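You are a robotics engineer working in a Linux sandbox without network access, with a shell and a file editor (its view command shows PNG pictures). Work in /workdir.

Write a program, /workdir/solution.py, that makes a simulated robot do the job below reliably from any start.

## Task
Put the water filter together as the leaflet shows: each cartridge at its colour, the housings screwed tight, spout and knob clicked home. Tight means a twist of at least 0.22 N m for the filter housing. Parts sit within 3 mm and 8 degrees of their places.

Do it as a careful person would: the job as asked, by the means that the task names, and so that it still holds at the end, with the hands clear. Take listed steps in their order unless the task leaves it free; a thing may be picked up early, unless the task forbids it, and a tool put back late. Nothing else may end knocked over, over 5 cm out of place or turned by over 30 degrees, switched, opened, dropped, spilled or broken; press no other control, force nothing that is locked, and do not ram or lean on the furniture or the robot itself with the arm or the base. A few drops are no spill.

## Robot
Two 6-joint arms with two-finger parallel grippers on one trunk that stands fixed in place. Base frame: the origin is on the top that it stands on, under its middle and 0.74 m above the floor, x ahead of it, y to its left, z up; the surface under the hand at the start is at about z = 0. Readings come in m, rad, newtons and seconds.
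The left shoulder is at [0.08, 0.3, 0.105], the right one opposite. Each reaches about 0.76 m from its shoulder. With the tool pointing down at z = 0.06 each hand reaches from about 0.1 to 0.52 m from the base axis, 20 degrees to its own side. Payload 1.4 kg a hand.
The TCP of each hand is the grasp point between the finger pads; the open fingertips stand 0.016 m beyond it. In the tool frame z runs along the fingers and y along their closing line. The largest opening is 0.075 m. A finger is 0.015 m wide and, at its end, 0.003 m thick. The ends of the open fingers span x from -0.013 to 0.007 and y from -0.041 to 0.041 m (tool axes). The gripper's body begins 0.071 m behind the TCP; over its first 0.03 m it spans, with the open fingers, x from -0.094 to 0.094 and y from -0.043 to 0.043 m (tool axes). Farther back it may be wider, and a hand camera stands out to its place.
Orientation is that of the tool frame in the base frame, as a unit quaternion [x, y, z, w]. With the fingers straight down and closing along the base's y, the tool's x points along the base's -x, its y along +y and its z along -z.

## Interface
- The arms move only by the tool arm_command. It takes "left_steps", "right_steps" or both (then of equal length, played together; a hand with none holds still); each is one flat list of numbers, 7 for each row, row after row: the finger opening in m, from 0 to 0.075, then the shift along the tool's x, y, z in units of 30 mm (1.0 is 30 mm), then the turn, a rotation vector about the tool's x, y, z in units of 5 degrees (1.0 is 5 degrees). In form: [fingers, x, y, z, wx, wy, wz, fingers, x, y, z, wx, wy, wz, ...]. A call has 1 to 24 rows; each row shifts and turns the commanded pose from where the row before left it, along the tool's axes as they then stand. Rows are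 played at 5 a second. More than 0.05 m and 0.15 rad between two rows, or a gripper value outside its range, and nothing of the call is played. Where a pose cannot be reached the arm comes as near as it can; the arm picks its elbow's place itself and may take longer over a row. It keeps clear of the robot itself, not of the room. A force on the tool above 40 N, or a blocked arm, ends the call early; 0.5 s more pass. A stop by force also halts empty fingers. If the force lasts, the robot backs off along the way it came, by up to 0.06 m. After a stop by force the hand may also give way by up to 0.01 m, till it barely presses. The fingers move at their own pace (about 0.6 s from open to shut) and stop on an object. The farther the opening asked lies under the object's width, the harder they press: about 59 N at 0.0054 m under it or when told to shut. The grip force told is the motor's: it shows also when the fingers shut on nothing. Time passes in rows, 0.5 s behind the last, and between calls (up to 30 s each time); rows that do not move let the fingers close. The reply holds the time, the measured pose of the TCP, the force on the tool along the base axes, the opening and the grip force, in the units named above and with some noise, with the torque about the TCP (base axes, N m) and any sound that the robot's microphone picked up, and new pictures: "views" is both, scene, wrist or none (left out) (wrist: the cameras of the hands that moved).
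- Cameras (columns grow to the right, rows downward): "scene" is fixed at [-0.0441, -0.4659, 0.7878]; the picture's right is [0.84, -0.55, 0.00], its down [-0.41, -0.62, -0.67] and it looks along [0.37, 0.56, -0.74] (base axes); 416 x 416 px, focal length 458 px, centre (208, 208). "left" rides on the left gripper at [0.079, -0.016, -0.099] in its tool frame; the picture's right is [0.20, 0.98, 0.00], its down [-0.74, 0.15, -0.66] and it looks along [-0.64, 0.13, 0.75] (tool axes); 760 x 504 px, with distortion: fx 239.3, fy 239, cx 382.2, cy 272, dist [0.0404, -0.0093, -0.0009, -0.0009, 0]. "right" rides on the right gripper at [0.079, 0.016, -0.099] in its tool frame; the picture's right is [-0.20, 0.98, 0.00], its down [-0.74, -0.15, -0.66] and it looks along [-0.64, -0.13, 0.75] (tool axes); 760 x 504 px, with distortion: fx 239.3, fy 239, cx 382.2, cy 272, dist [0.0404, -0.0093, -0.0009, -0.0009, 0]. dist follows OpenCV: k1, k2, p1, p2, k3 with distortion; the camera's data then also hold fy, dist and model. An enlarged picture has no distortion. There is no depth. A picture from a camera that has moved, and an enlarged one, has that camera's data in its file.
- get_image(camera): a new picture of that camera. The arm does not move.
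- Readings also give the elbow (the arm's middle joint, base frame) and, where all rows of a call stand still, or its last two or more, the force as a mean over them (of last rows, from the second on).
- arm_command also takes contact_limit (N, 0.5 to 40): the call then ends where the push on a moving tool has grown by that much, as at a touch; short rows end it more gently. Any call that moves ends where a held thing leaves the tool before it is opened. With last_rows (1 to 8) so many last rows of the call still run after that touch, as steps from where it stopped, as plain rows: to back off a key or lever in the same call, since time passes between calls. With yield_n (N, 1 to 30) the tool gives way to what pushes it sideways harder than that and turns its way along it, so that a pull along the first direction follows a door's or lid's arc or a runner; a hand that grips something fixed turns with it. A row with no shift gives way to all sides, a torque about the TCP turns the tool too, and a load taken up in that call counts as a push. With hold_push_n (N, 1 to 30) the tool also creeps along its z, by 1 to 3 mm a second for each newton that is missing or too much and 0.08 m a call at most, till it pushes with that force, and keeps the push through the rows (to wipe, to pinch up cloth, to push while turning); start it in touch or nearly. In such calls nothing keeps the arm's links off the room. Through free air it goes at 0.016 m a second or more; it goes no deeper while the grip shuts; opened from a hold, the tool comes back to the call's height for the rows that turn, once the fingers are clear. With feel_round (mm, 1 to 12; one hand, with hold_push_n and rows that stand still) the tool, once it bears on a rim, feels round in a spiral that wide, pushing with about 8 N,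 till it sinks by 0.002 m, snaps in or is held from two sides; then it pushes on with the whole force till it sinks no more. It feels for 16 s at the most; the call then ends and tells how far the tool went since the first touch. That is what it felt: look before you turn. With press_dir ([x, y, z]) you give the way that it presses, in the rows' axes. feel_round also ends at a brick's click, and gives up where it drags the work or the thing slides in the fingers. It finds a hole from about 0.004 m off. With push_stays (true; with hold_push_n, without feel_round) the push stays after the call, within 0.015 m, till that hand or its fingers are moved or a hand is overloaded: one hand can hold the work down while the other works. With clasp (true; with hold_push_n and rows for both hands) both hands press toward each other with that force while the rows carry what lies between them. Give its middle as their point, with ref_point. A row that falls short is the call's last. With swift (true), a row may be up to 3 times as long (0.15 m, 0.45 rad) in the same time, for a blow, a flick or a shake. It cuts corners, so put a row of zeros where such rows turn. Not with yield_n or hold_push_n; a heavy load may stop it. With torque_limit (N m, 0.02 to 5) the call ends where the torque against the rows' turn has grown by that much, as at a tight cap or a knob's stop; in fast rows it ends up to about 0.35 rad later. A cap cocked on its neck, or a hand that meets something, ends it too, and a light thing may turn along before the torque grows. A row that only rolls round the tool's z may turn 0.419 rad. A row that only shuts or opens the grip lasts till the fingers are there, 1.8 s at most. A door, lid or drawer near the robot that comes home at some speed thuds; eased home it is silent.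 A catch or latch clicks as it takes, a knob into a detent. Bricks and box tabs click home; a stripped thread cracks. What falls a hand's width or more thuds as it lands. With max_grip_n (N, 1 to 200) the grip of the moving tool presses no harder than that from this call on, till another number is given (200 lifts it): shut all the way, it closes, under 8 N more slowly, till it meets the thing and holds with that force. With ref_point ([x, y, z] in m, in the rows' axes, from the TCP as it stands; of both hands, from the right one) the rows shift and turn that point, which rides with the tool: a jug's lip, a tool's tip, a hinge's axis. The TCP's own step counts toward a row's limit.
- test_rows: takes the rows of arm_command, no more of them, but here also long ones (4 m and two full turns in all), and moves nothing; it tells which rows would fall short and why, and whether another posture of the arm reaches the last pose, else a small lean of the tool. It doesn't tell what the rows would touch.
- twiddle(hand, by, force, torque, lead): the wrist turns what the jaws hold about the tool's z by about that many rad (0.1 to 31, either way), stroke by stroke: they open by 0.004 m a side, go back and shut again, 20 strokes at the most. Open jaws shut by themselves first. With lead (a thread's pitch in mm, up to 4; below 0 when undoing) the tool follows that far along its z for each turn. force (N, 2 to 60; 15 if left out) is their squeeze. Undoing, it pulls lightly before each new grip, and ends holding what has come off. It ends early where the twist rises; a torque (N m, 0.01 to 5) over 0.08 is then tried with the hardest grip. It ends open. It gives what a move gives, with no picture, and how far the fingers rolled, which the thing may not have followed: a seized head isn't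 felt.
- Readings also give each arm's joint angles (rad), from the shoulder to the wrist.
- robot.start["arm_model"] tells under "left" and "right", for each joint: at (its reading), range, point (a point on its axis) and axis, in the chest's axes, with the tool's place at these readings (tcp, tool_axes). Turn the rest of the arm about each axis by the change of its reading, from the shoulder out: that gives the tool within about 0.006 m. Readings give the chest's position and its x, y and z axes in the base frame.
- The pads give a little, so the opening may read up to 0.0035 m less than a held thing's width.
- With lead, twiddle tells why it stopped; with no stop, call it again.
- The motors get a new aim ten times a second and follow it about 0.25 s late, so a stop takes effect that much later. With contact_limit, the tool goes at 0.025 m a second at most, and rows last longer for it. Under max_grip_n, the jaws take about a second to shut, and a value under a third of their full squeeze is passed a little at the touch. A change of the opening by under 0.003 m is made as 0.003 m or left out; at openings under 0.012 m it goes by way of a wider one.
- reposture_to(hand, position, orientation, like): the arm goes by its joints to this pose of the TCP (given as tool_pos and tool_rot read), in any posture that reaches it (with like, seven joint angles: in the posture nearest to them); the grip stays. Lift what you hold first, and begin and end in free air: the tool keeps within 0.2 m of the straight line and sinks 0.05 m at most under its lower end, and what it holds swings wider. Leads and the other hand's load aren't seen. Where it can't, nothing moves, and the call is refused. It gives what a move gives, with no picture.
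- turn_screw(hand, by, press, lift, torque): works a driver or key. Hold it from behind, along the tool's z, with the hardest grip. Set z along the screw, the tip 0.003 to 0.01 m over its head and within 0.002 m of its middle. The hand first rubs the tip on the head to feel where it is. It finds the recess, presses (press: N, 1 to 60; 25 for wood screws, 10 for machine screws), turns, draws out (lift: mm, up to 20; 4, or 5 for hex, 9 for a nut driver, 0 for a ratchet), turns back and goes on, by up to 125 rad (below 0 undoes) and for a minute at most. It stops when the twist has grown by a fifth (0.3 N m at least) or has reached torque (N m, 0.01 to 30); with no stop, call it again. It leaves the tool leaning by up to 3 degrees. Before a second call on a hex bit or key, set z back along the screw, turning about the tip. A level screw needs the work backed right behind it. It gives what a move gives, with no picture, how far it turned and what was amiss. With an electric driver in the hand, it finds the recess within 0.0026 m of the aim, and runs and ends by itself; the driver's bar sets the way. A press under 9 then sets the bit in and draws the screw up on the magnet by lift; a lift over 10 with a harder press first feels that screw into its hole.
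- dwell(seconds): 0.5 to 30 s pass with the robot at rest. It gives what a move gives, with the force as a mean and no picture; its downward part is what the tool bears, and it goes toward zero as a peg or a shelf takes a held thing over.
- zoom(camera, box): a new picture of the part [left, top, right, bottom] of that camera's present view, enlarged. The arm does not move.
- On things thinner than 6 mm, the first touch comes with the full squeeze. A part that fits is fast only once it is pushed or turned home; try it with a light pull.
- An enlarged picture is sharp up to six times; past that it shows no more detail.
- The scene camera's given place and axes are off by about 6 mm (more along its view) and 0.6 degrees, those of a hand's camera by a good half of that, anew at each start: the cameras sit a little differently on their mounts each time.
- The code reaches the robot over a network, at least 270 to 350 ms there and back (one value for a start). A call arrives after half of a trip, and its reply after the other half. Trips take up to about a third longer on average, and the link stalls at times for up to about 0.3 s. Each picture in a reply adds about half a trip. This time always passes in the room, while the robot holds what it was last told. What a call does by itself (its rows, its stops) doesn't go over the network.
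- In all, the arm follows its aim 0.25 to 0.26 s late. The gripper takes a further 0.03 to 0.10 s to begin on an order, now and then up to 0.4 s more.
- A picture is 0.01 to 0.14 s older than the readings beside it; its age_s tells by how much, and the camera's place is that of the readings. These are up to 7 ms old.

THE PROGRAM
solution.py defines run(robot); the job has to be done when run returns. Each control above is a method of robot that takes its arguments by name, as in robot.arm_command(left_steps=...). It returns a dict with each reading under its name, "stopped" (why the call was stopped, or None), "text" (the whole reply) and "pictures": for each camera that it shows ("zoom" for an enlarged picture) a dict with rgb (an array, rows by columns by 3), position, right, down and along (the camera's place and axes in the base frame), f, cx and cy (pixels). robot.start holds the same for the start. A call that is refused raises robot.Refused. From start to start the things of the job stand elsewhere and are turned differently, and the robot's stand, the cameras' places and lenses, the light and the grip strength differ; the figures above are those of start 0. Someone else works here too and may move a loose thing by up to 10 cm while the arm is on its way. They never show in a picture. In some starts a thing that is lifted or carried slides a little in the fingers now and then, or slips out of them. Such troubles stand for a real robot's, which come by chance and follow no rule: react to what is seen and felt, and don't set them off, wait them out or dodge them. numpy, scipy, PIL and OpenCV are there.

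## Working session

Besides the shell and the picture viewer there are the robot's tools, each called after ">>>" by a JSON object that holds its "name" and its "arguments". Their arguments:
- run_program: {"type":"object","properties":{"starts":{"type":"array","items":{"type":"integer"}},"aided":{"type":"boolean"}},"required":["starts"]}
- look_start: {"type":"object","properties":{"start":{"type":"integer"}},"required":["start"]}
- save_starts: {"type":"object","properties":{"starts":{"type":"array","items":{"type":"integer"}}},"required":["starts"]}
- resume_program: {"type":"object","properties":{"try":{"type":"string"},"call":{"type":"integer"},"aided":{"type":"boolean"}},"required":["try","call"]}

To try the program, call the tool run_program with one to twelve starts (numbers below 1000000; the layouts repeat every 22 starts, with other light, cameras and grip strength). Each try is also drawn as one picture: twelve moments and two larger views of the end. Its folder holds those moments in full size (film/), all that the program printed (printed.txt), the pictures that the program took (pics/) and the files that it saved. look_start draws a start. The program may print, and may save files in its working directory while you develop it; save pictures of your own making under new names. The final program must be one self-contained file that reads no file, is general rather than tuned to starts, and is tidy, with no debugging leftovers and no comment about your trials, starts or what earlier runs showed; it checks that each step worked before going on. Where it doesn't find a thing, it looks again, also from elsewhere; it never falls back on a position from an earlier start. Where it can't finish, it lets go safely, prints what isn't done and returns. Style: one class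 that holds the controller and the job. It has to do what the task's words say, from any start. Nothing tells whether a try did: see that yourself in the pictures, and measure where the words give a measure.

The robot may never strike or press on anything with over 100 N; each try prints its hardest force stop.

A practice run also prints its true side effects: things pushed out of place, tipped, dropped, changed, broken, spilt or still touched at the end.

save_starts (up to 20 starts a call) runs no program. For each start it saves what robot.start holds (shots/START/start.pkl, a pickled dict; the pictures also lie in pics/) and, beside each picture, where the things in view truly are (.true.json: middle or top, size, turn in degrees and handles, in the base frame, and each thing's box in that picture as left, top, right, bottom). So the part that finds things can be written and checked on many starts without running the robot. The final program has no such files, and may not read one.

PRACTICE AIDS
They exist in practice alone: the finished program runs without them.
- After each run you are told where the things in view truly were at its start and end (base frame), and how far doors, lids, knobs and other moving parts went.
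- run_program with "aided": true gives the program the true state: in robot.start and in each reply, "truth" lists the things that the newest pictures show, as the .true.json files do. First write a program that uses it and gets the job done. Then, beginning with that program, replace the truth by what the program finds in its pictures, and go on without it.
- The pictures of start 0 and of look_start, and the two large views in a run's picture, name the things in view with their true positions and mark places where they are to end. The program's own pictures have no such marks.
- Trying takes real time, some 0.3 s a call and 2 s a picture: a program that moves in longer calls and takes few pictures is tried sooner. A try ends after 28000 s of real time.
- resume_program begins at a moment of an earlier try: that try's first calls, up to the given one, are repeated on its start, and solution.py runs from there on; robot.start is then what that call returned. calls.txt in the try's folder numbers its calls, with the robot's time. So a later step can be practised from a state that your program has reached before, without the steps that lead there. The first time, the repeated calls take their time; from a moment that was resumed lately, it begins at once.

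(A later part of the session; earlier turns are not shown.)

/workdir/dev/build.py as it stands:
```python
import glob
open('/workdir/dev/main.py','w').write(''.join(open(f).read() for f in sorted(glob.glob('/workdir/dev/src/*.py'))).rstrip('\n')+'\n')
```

```bash
cd /workdir/dev; ls; wc -l main.py src/*; ls /workdir/runs | tail -20; cat mk.py
```

```text
__pycache__
a.py
a1.txt
a2.txt
build.py
c0.py
c1.py
c2.py
c3.py
c4.py
c5.py
c6.py
c7.py
c8.py
c9.py
cam.py
coll.py
coll1.txt
coll2.txt
d0.py
d1.py
d2.py
d3.py
dbg.txt
dv.py
e.py
ed.py
edges.py
ex.py
f0.py
f1.py
fits
found.pkl
g0.py
g1.py
g2.py
g3.py
h1.py
h2.py
h3.py
h4.py
h5.py
h6.py
h7.py
i1.py
i2.py
i3.py
i4.py
jl.py
k0.py
kin.py
m1.py
m2.py
m_a.txt
m_b.txt
main.py
mk.py
mock.py
mont.py
old.py
pl.sh
raw.py
rp.py
s0.py
s1.py
sb.sh
seals.pkl
src
src_036
src_043
src_old
sv.py
t1.py
t1.txt
t2.py
t2.txt
t3.py
t3a.txt
t3b.txt
t4.py
t5.py
t6.py
tool.py
traced.py
v0.py
v1.py
v2.py
w1.py
w10.py
w11.py
w2.py
w3.py
w4.py
w5.py
w6.py
w7.py
w8.py
w9.py
x1.txt
xp.py
xp2.txt
xp3.txt
y1.py
y2.py
y3.py
y4.py
y5.py
y6.py
y7.py
y8.py
y9.py
z1.py
z2.py
z3.py
z4.py
z5.py
z6.py
z7.py
z8.py
z9.py
  2026 main.py
   134 src/10_geometry.py
   192 src/20_arm.py
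   193 src/30_vision.py
   175 src/40_product.py
   155 src/50_finding.py
    48 src/55_grips.py
   244 src/60_motion.py
   144 src/70_looking.py
   176 src/72_parts.py
   100 src/80_plan.py
   465 src/90_job.py
  4052 total
038_start14
039_start14
040_start14
041_start14
042_start14
043_start10
043_start15
043_start16
043_start17
043_start18
043_start19
044_start23
044_start24
044_start26
044_start28
044_start33
044_start39
045_start10
046_start23
047_start23
"""mk.py [try call]: solution.py = main + harness"""
import sys,os
exec(open('/workdir/dev/build.py').read())
d=open('/workdir/dev/dbg.txt').read();m=open('/workdir/dev/main.py').read()
open('/workdir/dev/traced.py','w').write(m+d)
if len(sys.argv)>2: d=d.replace('RESUME = None',f'RESUME = ({sys.argv[1]!r}, {sys.argv[2]})')
d=d.replace('DROPS = {}','DROPS = dict('+os.environ.get('DROPS','')+')')
open('/workdir/solution.py','w').write(m+d)
```

```bash
cd /workdir/dev; cat src/10_geometry.py src/20_arm.py src/30_vision.py
```

```text
"""Puts the three-stage water filter together with two soft, roughly calibrated arms.

Places are kept in the frame of the filter base: origin on the table under its middle, y along it
toward the first stage, z up. The base is the landmark by which cameras and arms are calibrated.
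Poses are 4x4 matrices; a part's frame lies in the middle of its lower end, z along its axis.
"""
import math
from itertools import permutations, product
from types import SimpleNamespace as Record

import cv2
import numpy as np
from scipy.spatial.transform import Rotation

X, Y, Z = np.eye(3)
ORIGIN = np.zeros(3)
WAYS = np.arange(24) * math.tau / 24


# ---------------------------------------------------------------- geometry

def norm(v):
    return np.linalg.norm(v, axis=-1)


def unit(v):
    return v / np.maximum(norm(v), 1e-12)[..., None]


def dot(a, b):
    return np.sum(a * b, -1)


def turn(axis, angle=1.0):
    """Rotation matrices for the rotation vectors axis * angle."""
    v = np.asarray(axis) * np.asarray(angle)[..., None]
    size = norm(v)[..., None, None]
    k = np.cross(np.eye(3), unit(v)[..., None, :])
    return np.eye(3) + np.sin(size) * k + (1 - np.cos(size)) * (k @ k)


def frame(place=ORIGIN, axes=np.eye(3)):
    pose = np.zeros(np.broadcast_shapes(np.shape(place)[:-1], np.shape(axes)[:-2]) + (4, 4))
    pose[..., :3, :3], pose[..., :3, 3], pose[..., 3, 3] = axes, place, 1
    return pose


def inverse(pose):
    back = np.swapaxes(pose[..., :3, :3], -1, -2)
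    return frame(-(back @ pose[..., :3, 3:])[..., 0], back)


def apply(pose, points):
    return np.asarray(points) @ np.swapaxes(pose[..., :3, :3], -1, -2) + pose[..., None, :3, 3]


def shifted(pose, by):
    return frame(pose[..., :3, 3] + by, pose[..., :3, :3])


def nudged(pose, step):
    """The pose shifted by step[:3] and turned about its own origin by step[3:]."""
    return frame(pose[:3, 3] + step[..., :3], turn(step[..., 3:]) @ pose[:3, :3])


def step_between(a, b):
    return np.r_[b[:3, 3] - a[:3, 3], Rotation.from_matrix(b[:3, :3] @ a[:3, :3].T).as_rotvec()]


def subdivided(poses, count):
    """These poses with so many even steps from each to the next."""
    shares = np.arange(count)[:, None] / count
    return np.vstack([nudged(a, shares * step_between(a, b)) for a, b in zip(poses, poses[1:])] + [poses[-1:]])


def aligned(a, b):
    """The shortest rotation that takes direction a to direction b."""
    axis = np.cross(a, b)
    return turn(unit(axis) if norm(axis) > 1e-9 else X, math.atan2(norm(axis), a @ b))


def grid(*ranges):
    return np.stack(np.meshgrid(*ranges, indexing='ij'), -1).reshape(-1, len(ranges))


def box(middle, half, axes=np.eye(3)):
    return Record(pose=frame(middle, axes), half=np.array(half, float), round=False)


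def rod(a, b, radius):
    a, b = np.array(a, float), np.array(b, float)
    return Record(pose=frame((a + b) / 2, aligned(Z, unit(b - a))),
                  half=np.array([radius, radius, norm(b - a) / 2]), round=True)


def placed(pose, solids):
    return [Record(pose=pose @ s.pose, half=s.half, round=s.round) for s in solids]


def distance(points, solids, most=0.1):
    """Signed distance of each point from the nearest solid, up to the most."""
    flat = np.ascontiguousarray(points.reshape(-1, 3).T, np.float32)
    least = np.full(flat.shape[1], most, np.float32)
    low, high = flat.min(1, initial=9) - most, flat.max(1, initial=-9) + most
    for solid in solids:
        middle, axes = solid.pose[:3, 3], solid.pose[:3, :3]
        reach = abs(axes) @ solid.half
        if np.all((middle + reach > low) & (middle - reach < high)):
            x, y, z = np.abs(np.float32(axes.T) @ flat - np.float32(middle @ axes)[:, None])
            hx, hy, hz = solid.half.tolist()
            over = (np.sqrt(x * x + y * y) - hx, z - hz) if solid.round else (x - hx, y - hy, z - hz)
            outside = np.sqrt(sum(np.maximum(o, 0) ** 2 for o in over))
            least = np.minimum(least, np.where(outside > 0, outside, np.maximum.reduce(over)))
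    return least.reshape(points.shape[:-1])


def hidden(eye, points, solids, margin=0.002):
    """Which points have a solid, grown by the margin, between them and the eye."""
    result = np.zeros(len(points), bool)
    for solid in solids:
        to_solid = inverse(solid.pose)
        start = apply(to_solid, eye[None])[0]
        ray = apply(to_solid, points) - start + 1e-12
        half = solid.half + margin
        cuts = np.stack([(-half - start) / ray, (half - start) / ray])
        enter = np.maximum(cuts.min(0).max(1), 0)
        leave = np.minimum(cuts.max(0).min(1), 1 - 3 * abs(margin) / norm(ray))
        hit = enter < leave
        if solid.round:
            nearest = np.clip(-(ray[:, :2] @ start[:2]) / dot(ray[:, :2], ray[:, :2]), enter, leave)
            hit &= norm(start[:2] + nearest[:, None] * ray[:, :2]) < half[0]
        result |= hit
    return result


# ---------------------------------------------------------------- the arms

JOINT_AXES = np.array([Z, Y, Y, Y, Z, X])
JOINT_PLACES = np.array([(0, 0, 0), (0.02, 0, 0.105), (0, 0, 0.264), (0.245, 0, 0.06), (0.074, 0, 0), (0, 0, 0)])
FLANGE = frame((0.1663, 0, -0.044), turn(Y, math.pi / 2))
LOWEST = np.array([-2.3, -1.2, -1.5359, -1.5359, -1.5359, -2.0595])
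HIGHEST = np.array([2.3, 2.0595, 1.2, 1.5359, 1.5359, 2.0595])
USUAL = np.array([0, 0.2, -0.2, 1.0, 0, 0])
FRICTION = np.array([4.5, 11, 10, 6, 6, 5.5]) / 1000        # rad by which each joint trails its aim
STIFFNESS = np.array([80, 80, 80, 10, 10, 10])              # N m per rad
BACKLASH = 0.003
LINK_MASSES = np.array([0, 1.4, 1.0, 0.45, 0.4, 0.7])
LINK_MIDDLES = np.array([(0, 0, 0, 1), (0, 0, 0.132, 1), (0.1225, 0, 0.03, 1), (0.037, 0, 0, 1),
                         (0.02, 0, 0, 1), (0.075, 0, -0.005, 1)])
# Upper arm, forearm and wrist as balls of 0.048 m: their middles in the frames of those links.
ARM_BALLS = {1: [(0, 0, 0.185), (0, 0, 0.264)], 2: [(0.03, 0, 0.05), (0.1, 0, 0.055), (0.17, 0, 0.06), (0.245, 0, 0.06)],
             3: [(0.037, 0, 0), (0.074, 0, 0), (0.074, 0, 0.07)]}
WIDEST = 0.075
DOWN = turn(Y, math.pi)

# What makes an arm lie elsewhere than it reads: for each joint an offset, a gain, bending and play
# under gravity, and play against its motion; then shift and turn of the foot and of the camera.
ERROR_MEAN = np.r_[[0] * 6, 0, 6, -4, -10, -2, 0, [0] * 12, -2, [0] * 5, 0, 0, 0, 0, -15, 0, [0] * 6] / 1000
ERROR_SPREAD = np.r_[25, 25, 25, 30, 30, 30, [10] * 6, 3, 4, 4, 15, 15, 15, [4] * 6, 2, 1, 1, 1, 2, 2,
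                     15, 15, 5, 8, 9, 20, 0.7, 0.7, 0.7, 4, 4, 4] / 1000
JOINT_SCATTER = 0.002                                       # rad left unexplained by that model

# A finger's sections in the tool frame (mm): z, its far edge in x, its thickness. Its near face is x = 7.
FINGER = np.array([(16, -4, 3), (9, -10.5, 4.2), (0, -18.5, 5.8), (-11, -28, 7.7), (-20, -36, 11),
                   (-34, -49, 17), (-46, -65, 22), (-56, -96, 28), (-70, -96, 29)])
# The edges of a finger that its own camera sees as the outline (mm).
FINGER_OUTER = np.array([(6.9, 2.8, 15.9), (6.9, 5.7, -0.1), (7.1, 7.5, -11), (7.3, 10.8, -19.6),
                         (7.3, 15.4, -30.5), (7.4, 21.1, -44.2), (6.2, 25, -51.2)])
FINGER_INNER = np.array([(-3.2, 0.2, 17.1), (-10.5, 0.2, 9.2), (-18, 0.2, 0.7), (-34.2, 1.3, -17.7),
                         (-49.9, 2.3, -35.4)])


def links(q):
    """Frames of the six links and of the tool, seen from the arm's foot."""
    joints = frame(JOINT_PLACES, turn(JOINT_AXES, q))
    frames = [joints[..., 0, :, :]]
    for i in range(1, 6):
        frames.append(frames[-1] @ joints[..., i, :, :])
    return np.stack(frames + [frames[-1] @ FLANGE], -3)


def joint_angles(tool):
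    """Angles that give the tool this pose seen from the foot, and how far the elbow is still bent."""
    hand = tool @ inverse(FLANGE)
    wrist = hand[..., :3, 3]
    swing = np.arctan2(wrist[..., 1], wrist[..., 0])
    axes = turn(Z, -swing) @ hand[..., :3, :3]
    pitch = (np.arctan2(-axes[..., 2, 0], axes[..., 0, 0]) + math.pi / 2) % math.tau - math.pi / 2
    out = norm(wrist[..., :2]) - 0.02 - 0.074 * np.cos(pitch)
    up = wrist[..., 2] - 0.105 + 0.074 * np.sin(pitch)
    upper, fore, span = 0.264, math.hypot(0.245, 0.06), np.hypot(out, up)
    above = np.arccos(np.clip((upper ** 2 + span ** 2 - fore ** 2) / (2 * upper * span), -1, 1))
    below = np.arccos(np.clip((fore ** 2 + span ** 2 - upper ** 2) / (2 * fore * span), -1, 1))
    shoulder = math.pi / 2 - np.arctan2(up, out) - above
    forearm = math.atan2(0.06, 0.245) - np.arctan2(up, out) + below
    q = [swing, shoulder, forearm - shoulder, pitch - forearm, np.arcsin(np.clip(axes[..., 1, 0], -1, 1)),
         np.arctan2(-axes[..., 1, 2], axes[..., 1, 1])]
    return np.stack(q, -1), above + below


def new_arm(name):
    side = 1 if name == 'left' else -1
    right, down = unit(np.array([0.2032 * side, 0.9791, -0.0003])), np.array([-0.7386, 0.1532 * side, -0.6565])
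    along = unit(np.cross(right, down))
    mount = frame((0.079, -0.0163 * side, -0.099), np.c_[right, np.cross(along, right), along])
    foot = frame((0.06, 0.3 * side, 0))
    return Record(name=name, side=side, told_foot=foot, told_mount=mount, told_mounts=[], foot=foot, mount=mount,
                  errors=ERROR_MEAN.copy(), doubt=np.diag(ERROR_SPREAD ** 2), sightings=[],
                  local=np.zeros(6), local_q=USUAL, q=None, lag=np.zeros(6), way=np.zeros(6),
                  opening=WIDEST, width=WIDEST, held=None, in_hand=None, way_out=None, failed_at=[])


def error_terms(q, way):
    frames = links(q)[..., :6, :, :]
    moments = (frames @ LINK_MIDDLES[:, :, None])[..., :3, 0] * LINK_MASSES[:, None]
    borne = np.cumsum(LINK_MASSES[::-1])[::-1]
    lever = np.cumsum(moments[..., ::-1, :], -2)[..., ::-1, :] - borne[:, None] * frames[..., :3, 3]
    load = dot((frames[..., :3, :3] @ JOINT_AXES[:, :, None])[..., 0], np.cross(lever, -9.81 * Z))
    return np.stack([np.ones_like(q), q - USUAL, load, np.tanh(load / 0.05), way + 0 * q], -2)


def angle_errors(arm, q, way, local=True):
    errors = np.sum(error_terms(q, way) * arm.errors[:30].reshape(5, 6), -2)
    return errors + local * arm.local * np.exp(-8 * norm(q - arm.local_q) ** 2)[..., None]


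def true_foot(arm):
    return nudged(arm.foot, arm.errors[30:36])


def true_links(arm, q=None, way=None, local=True):
    """Where the links and the tool truly are at these readings."""
    q, way = arm.q if q is None else q, arm.way if way is None else way
    return true_foot(arm) @ links(q + angle_errors(arm, q, way, local))


def tool_pose(arm, q=None):
    return true_links(arm, q)[..., 6, :, :]


def readings_for(arm, tool, way=None):
    """The readings at which the tool truly has this pose, and the room (rad) left to the limits."""
    true, bend = joint_angles(inverse(true_foot(arm)) @ tool)
    q = true
    for _ in range(2):
        q = true - angle_errors(arm, q, arm.way if way is None else way)
    return q, np.minimum(np.minimum(q - LOWEST, HIGHEST - q).min(-1), bend / 2 - 0.15)


def camera_model(arm, q, way, local=False):
    """The hand camera's pose, and how it changes with the arm's errors and with its joints."""
    frames = true_links(arm, q, way, local)
    camera = frames[6] @ nudged(arm.mount, arm.errors[36:])

    def turning(axes, about):
        return np.vstack([np.cross(axes, camera[:3, 3] - about).T, axes.T])

    by_joint = turning((frames[:6, :3, :3] @ JOINT_AXES[:, :, None])[..., 0], frames[:6, :3, 3])
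    by_error = np.hstack([by_joint * term for term in error_terms(q, way)]
                         + [np.eye(6)[:, :3], turning(np.eye(3), true_foot(arm)[:3, 3]),
                            np.kron(np.eye(2), frames[6, :3, :3])])
    return camera, by_error, by_joint


def model_scatter(by_joint):
    return by_joint @ by_joint.T * JOINT_SCATTER ** 2 + np.diag([0.0003] * 3 + [0.001] * 3) ** 2


def calibrate(arm):
    """Fits the arm's errors to all its sightings of the base; the last one also corrects it locally."""
    if not arm.sightings:
        return
    for _ in range(2):
        weight = np.diag(ERROR_SPREAD ** -2.0)
        pull = weight @ (ERROR_MEAN - arm.errors)
        for seen in arm.sightings:
            camera, by_error, by_joint = camera_model(arm, seen.q, seen.way)
            soften = np.linalg.inv(np.eye(6) + seen.weight @ model_scatter(by_joint))
            miss = step_between(camera, seen.pose)
            known = soften @ seen.weight
            trust = 1.0 if seen is arm.sightings[-1] else 1 / (1 + miss @ known @ miss / 40)
            weight += trust * by_error.T @ known @ by_error
            pull += trust * by_error.T @ (known @ miss + soften @ seen.pull)
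        arm.doubt = np.linalg.inv(weight)
        arm.errors = arm.errors + arm.doubt @ pull
    seen = arm.sightings[-1]
    camera, _, by_joint = camera_model(arm, seen.q, seen.way)
    weight = by_joint.T @ seen.weight @ by_joint + np.eye(6) / (1.5 * JOINT_SCATTER) ** 2
    arm.local = np.linalg.solve(weight, by_joint.T @ (seen.weight @ step_between(camera, seen.pose) + seen.pull))
    arm.local_q = seen.q


def finger_points(opening):
    """Points (m) on the skin of the two fingers, one array for each."""
    points = [(x, y, z) for z, far, thick in FINGER for y in (0.03 * (16 - z), thick)
              for x in np.linspace(far, 7, 2 + int((7 - far) / (10 if z > -30 else 22)))]
    return [(np.array(points) / 1000 + Y * opening / 2) * [1, side, 1] for side in (1, -1)]


def hand_balls(side, opening):
    """The hand as balls (x, y, z, radius) in the tool frame."""
    lens = np.array([0.088, -0.018 * side, -0.111])
    balls = [(*p, 0) for finger in finger_points(opening) for p in finger]
    balls += [(x, y, -0.078, 0.016) for x in np.linspace(-0.082, -0.005, 5) for y in (-0.033, -0.011, 0.011, 0.033)]
    balls += [(-0.044, 0, z, 0.034) for z in (-0.11, -0.135)] + [(*lens, 0.022)]
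    balls += [(*p, 0.013) for p in np.linspace((-0.005, 0, -0.122), lens, 5)[:-1]]
    return np.array(balls)


def link_balls(frames):
    return np.concatenate([apply(frames[..., link, :, :], middles) for link, middles in ARM_BALLS.items()], -2)


def arm_solids(arm, q=None):
    frames, reach = true_links(arm, q), arm.width / 2 + 0.029
    pieces = {1: [rod((0, 0, -0.04), (0, 0, 0.304), 0.05)], 2: [rod((-0.02, 0, 0.045), (0.285, 0, 0.06), 0.05)],
              3: [rod((-0.04, 0, 0), (0.114, 0, 0), 0.05), rod((0.074, 0, 0), (0.074, 0, 0.11), 0.045)],
              6: [box((-0.044, 0, -0.07), (0.052, reach, 0.022)), rod((-0.044, 0, -0.09), (-0.044, 0, -0.2), 0.04),
                  box((-0.018, 0, -0.016), (0.028, reach - 0.012, 0.033)), box((0.05, 0, -0.114), (0.055, 0.032, 0.018))]}
    return [solid for link, solids in pieces.items() for solid in placed(frames[link], solids)]


def tool_axes(heading, tilt):
    """Fingers down, their tips leaning by the tilt toward the heading, the camera on the other side."""
    return turn(Z, heading) @ turn(Y, -np.asarray(tilt)) @ DOWN


# ---------------------------------------------------------------- pictures

# Weights of red, green and blue whose sum falls from the inside of an edge to its outside.
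LIGHT = np.ones(3) / 3
INK = -np.array([0, 0.3, 0.7])
ANY = np.zeros(3)                                           # any change of colour will do


def new_view(picture):
    left, _, right = np.linalg.svd(np.c_[picture['right'], picture['down'], picture['along']])
    return Record(image=cv2.GaussianBlur(picture['rgb'].astype(np.float32), (0, 0), 0.6),
                  pose=frame(picture['position'], left @ right), bend=picture.get('dist'),
                  focal=np.array([picture['f'], picture.get('fy', picture['f'])]),
                  centre=np.array([picture['cx'], picture['cy']]) - 0.5,
                  free=np.ones(picture['rgb'].shape[:2], np.uint8), solids=[])


def project(view, points):
    """Pixels of the points; those far to the side or behind land outside the picture."""
    local = (points - view.pose[:3, 3]) @ view.pose[:3, :3]
    depth = np.maximum(local[..., 2], 0.25 * norm(local[..., :2]) + 1e-9)
    x, y = local[..., 0] / depth, local[..., 1] / depth
    if view.bend is not None:
        k1, k2, p1, p2, _ = view.bend
        r2 = np.minimum(x * x + y * y, 4.5)
        scale = 1 + r2 * (k1 + r2 * k2)
        x, y = x * scale + 2 * p1 * x * y + p2 * (r2 + 2 * x * x), y * scale + p1 * (r2 + 2 * y * y) + 2 * p2 * x * y
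    return np.stack([x, y], -1) * view.focal + view.centre


def sample(image, pixels, how=cv2.INTER_LINEAR):
    """The image's values at the pixels, zero outside it."""
    flat = pixels.reshape(-1, 2).astype(np.float32)
    rows = np.resize(flat, (len(flat) // 1024 + 1, 1024, 2))
    values = cv2.remap(image, rows, None, how).reshape((-1,) + image.shape[2:])
    return values[:len(flat)].reshape(pixels.shape[:-1] + image.shape[2:])


def mask_hand(view, opening):
    """Marks what the camera's own hand covers; the view's pose is that in the tool frame."""
    palm = grid((-0.1, -0.04, 0.009), np.linspace(-1, 1, 7) * (opening / 2 + 0.031), (-0.061, -0.09))
    for piece in finger_points(opening) + [palm]:
        cv2.fillConvexPoly(view.free, cv2.convexHull(project(view, piece).astype(np.int32)), 0)
    view.free = cv2.erode(view.free, np.ones((7, 7), np.uint8))


def in_sight(view, points, solids=()):
    return (sample(view.free, project(view, points), cv2.INTER_NEAREST) > 0) \
        & ~hidden(view.pose[:3, 3], points, view.solids + list(solids))


def edge_rows(points, tangents, outward, colour, keep=True):
    """Edge points as rows: place, direction, the way out of the thing, colour weights."""
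    rows = np.hstack(np.broadcast_arrays(points, tangents, outward, colour))
    return rows[np.broadcast_to(keep, len(rows))]


def line(a, b, count, outward, colour, keep=True):
    shares = (np.arange(count)[:, None] + 0.5) / count
    return edge_rows(a + shares * (b - a), unit(b - a), outward, colour, keep)


def spokes(count):
    angles = np.arange(count) * math.tau / count
    return np.c_[np.cos(angles), np.sin(angles), 0 * angles]


def circle(middle, radius, count, colour, keep=True):
    out = spokes(count)
    return edge_rows(middle + radius * out, np.cross(Z, out), out, colour, keep)


def grazing(a, b, radius, eye, side):
    """The normal with which a ray from the eye grazes a rod, on the side that is given."""
    along = unit(b - a)
    to_eye = eye - a - along * ((eye - a) @ along)
    across = unit(np.cross(along, to_eye))
    share = min(radius / norm(to_eye), 1.0)
    return unit(to_eye) * share + across * math.copysign(math.sqrt(1 - share ** 2), across @ side)


def slab_outline(slab, rounding, corner, eye, spacing, colour):
    """The outline of an upright box with rounded edges, without its corners."""
    rows = []
    for across, along in ((X, Y), (Y, X)):
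        half = along * (slab.half @ along - corner)
        for face in (across, -across):
            for lid in (Z, -Z):
                middle = slab.pose[:3, 3] + (face + lid) * (slab.half - rounding)
                out = grazing(middle - half, middle + half, rounding, eye, face + lid)
                rows.append(line(middle - half + rounding * out, middle + half + rounding * out,
                                 int(2 * norm(half) / spacing), out, colour, out @ face >= 0 and out @ lid >= 0))
    return np.vstack(rows)


def moved(pose, edges):
    axes = pose[:3, :3].T
    return np.hstack([apply(pose, edges[:, :3]), edges[:, 3:6] @ axes, edges[:, 6:9] @ axes, edges[:, 9:]])


def trace(view, edges, reach):
    """Seeks each edge point across its edge, within reach pixels.

    Gives by how many pixels the edge lies off, how that changes with the point's place, and
    whether an edge was there.
    """
    pixels = project(view, edges[:, :3])
    slopes = (project(view, edges[:, None, :3] + 1e-5 * np.eye(3)) - pixels[:, None]) / 1e-5
    along = unit(np.einsum('nk,nkj->nj', edges[:, 3:6], slopes))
    across = along[:, ::-1] * [1, -1]
    across *= np.where(np.einsum('nk,nkj,nj->n', edges[:, 6:9], slopes, across) < 0, -1, 1)[:, None]
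    offsets = np.arange(-reach - 1.5, reach + 1.6, 0.5)
    strip = sum(sample(view.image, (pixels + k * along)[:, None] + offsets[:, None] * across[:, None]) for k in (-1, 0, 1)) / 3
    profile = dot(strip, edges[:, None, 9:])
    fall = np.where(edges[:, 9:].any(1)[:, None], profile[:, :-4] - profile[:, 4:], norm(strip[:, :-4] - strip[:, 4:]))
    offsets = offsets[3:-3]
    peak = (fall[:, 1:-1] >= fall[:, :-2]) & (fall[:, 1:-1] > fall[:, 2:])
    merit = np.where(peak, fall[:, 1:-1] / (abs(profile[:, 3:-3]) + 25), 0) / (1 + 0.5 * (offsets / reach) ** 2)
    best = np.argmax(merit >= np.where(edges[:, 9:].any(1), 0.6, 1)[:, None] * merit.max(1, keepdims=True), 1)
    rows = np.arange(len(best))
    before, at, after = (fall[rows, best + i] for i in range(3))
    off = offsets[best] + 0.25 * np.clip((before - after) / np.minimum(before - 2 * at + after, -1e-6), -1, 1)
    return off, np.einsum('nkj,nj->nk', slopes, across), peak[rows, best] & (at > 10)


def fit_pose(pose, prior, doubt, evidence, reaches, sign=1):
    """Lays edges on pictures by moving a thing (sign 1) or the camera (sign -1).

    evidence(pose, reach) lists views with the edges that they should show. The prior pose and its
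    covariance hold what the pictures leave open. Blur may make a thing look a little larger or smaller,
    so that is fitted as a seventh unknown.
    """
    prior_weight = np.diag([0.0] * 6 + [2.0 if sign > 0 else 1e9])
    prior_weight[:6, :6] = np.linalg.inv(doubt)
    for reach in reaches:
        offs, slopes, expected = [np.zeros(0)], [np.zeros((0, 6))], 0
        for view, edges in evidence(pose, reach):
            if len(edges):
                off, slope, found = trace(view, edges, reach)
                offs.append(off[found])
                slopes.append(sign * np.hstack([slope, np.cross(edges[:, :3] - pose[:3, 3], slope)])[found])
                expected += len(edges)
        off, slope = np.concatenate(offs), np.insert(np.vstack(slopes), 6, 1, 1)
        step, home = np.zeros(7), np.r_[step_between(pose, prior), 0]
        for scale in (reach, reach / 2, reach / 4, reach / 4):
            trust = 1 / (1 + ((off - slope @ step) / scale) ** 2) / max(0.8, reach / 3) ** 2
            weight = slope.T @ (trust[:, None] * slope)
            step = np.linalg.solve(weight + prior_weight, slope.T @ (trust * off) + prior_weight @ home)
        pose = nudged(pose, step[:6])
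    left = off - slope @ step
    good, away = int(np.sum(abs(left) < reaches[-1] / 2)), np.r_[step_between(prior, pose), step[6]]
    support = np.sum(2.5 / (1 + (left / 0.8) ** 2)) - expected - away @ prior_weight @ away
    return Record(pose=pose, weight=weight[:6, :6], pull=slope.T[:6] @ (trust * left), good=good,
                  share=good / max(expected, 1), support=support)


def best_move(view, edges, moves, width):
    """Of these rigid moves, the one that lays the edges on the most contrast, width pixels to each side."""
    rays = edges[:, :3] - view.pose[:3, 3]
    out = unit(np.cross(rays, edges[:, 3:6]))
    out *= (np.sign(dot(out, edges[:, 6:9])) * width * norm(rays) / view.focal[0])[:, None]
    scores = []
    for batch in np.array_split(moves, len(moves) // 1000 + 1):
        pixels = [project(view, apply(batch, edges[:, :3] + side * out)) for side in (-1, 1)]
        inner, outer = (dot(sample(view.image, p), edges[:, 9:]) for p in pixels)
        free = sample(view.free, pixels[0], cv2.INTER_NEAREST) * sample(view.free, pixels[1], cv2.INTER_NEAREST)
        scores.append(np.sum(np.clip(inner - outer, -30, 50) * free, 1))
    return moves[np.argmax(np.concatenate(scores))]


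def fit_mount(arm, views):
    """Finds the camera's true place on the hand from the outline of the open fingers."""
    view = Record(**{**vars(views[0]), 'image': np.mean([v.image for v in views], 0), 'pose': arm.told_mount,
                     'free': np.ones_like(views[0].free)})
    rows = []
    for mirror in ([1, 1, 1], [1, -1, 1]):
        outer, inner = ((corners / 1000 + Y * WIDEST / 2) * mirror for corners in (FINGER_OUTER, FINGER_INNER))
        rows += [line(a, b, 5, Y * mirror, -LIGHT) for a, b in zip(outer, outer[1:])]
        rows += [line(a, b, 4, -Y * mirror, -LIGHT) for a, b in zip(inner, inner[1:])]
        rows.append(line(outer[0] - 0.0026 * Y * mirror, outer[0], 1, Z, -LIGHT))
    edges, axes = np.vstack(rows), arm.told_mount[:3, :3]
    across = np.arange(-0.012, 0.0121, 0.0015)
    move = best_move(view, edges, frame(grid(across, across, np.arange(-0.022, 0.0221, 0.002)) @ axes.T), 3)

    def evidence(pose, _):
        view.pose = pose
        return [(view, edges)]

    spread = np.kron(np.eye(2), axes) * [0.003, 0.003, 0.006, 0.003, 0.003, 0.003]
    return fit_pose(inverse(move) @ arm.told_mount, arm.told_mount, spread @ spread.T, evidence,
                    (6, 4, 3, 2, 1.5), -1)
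```

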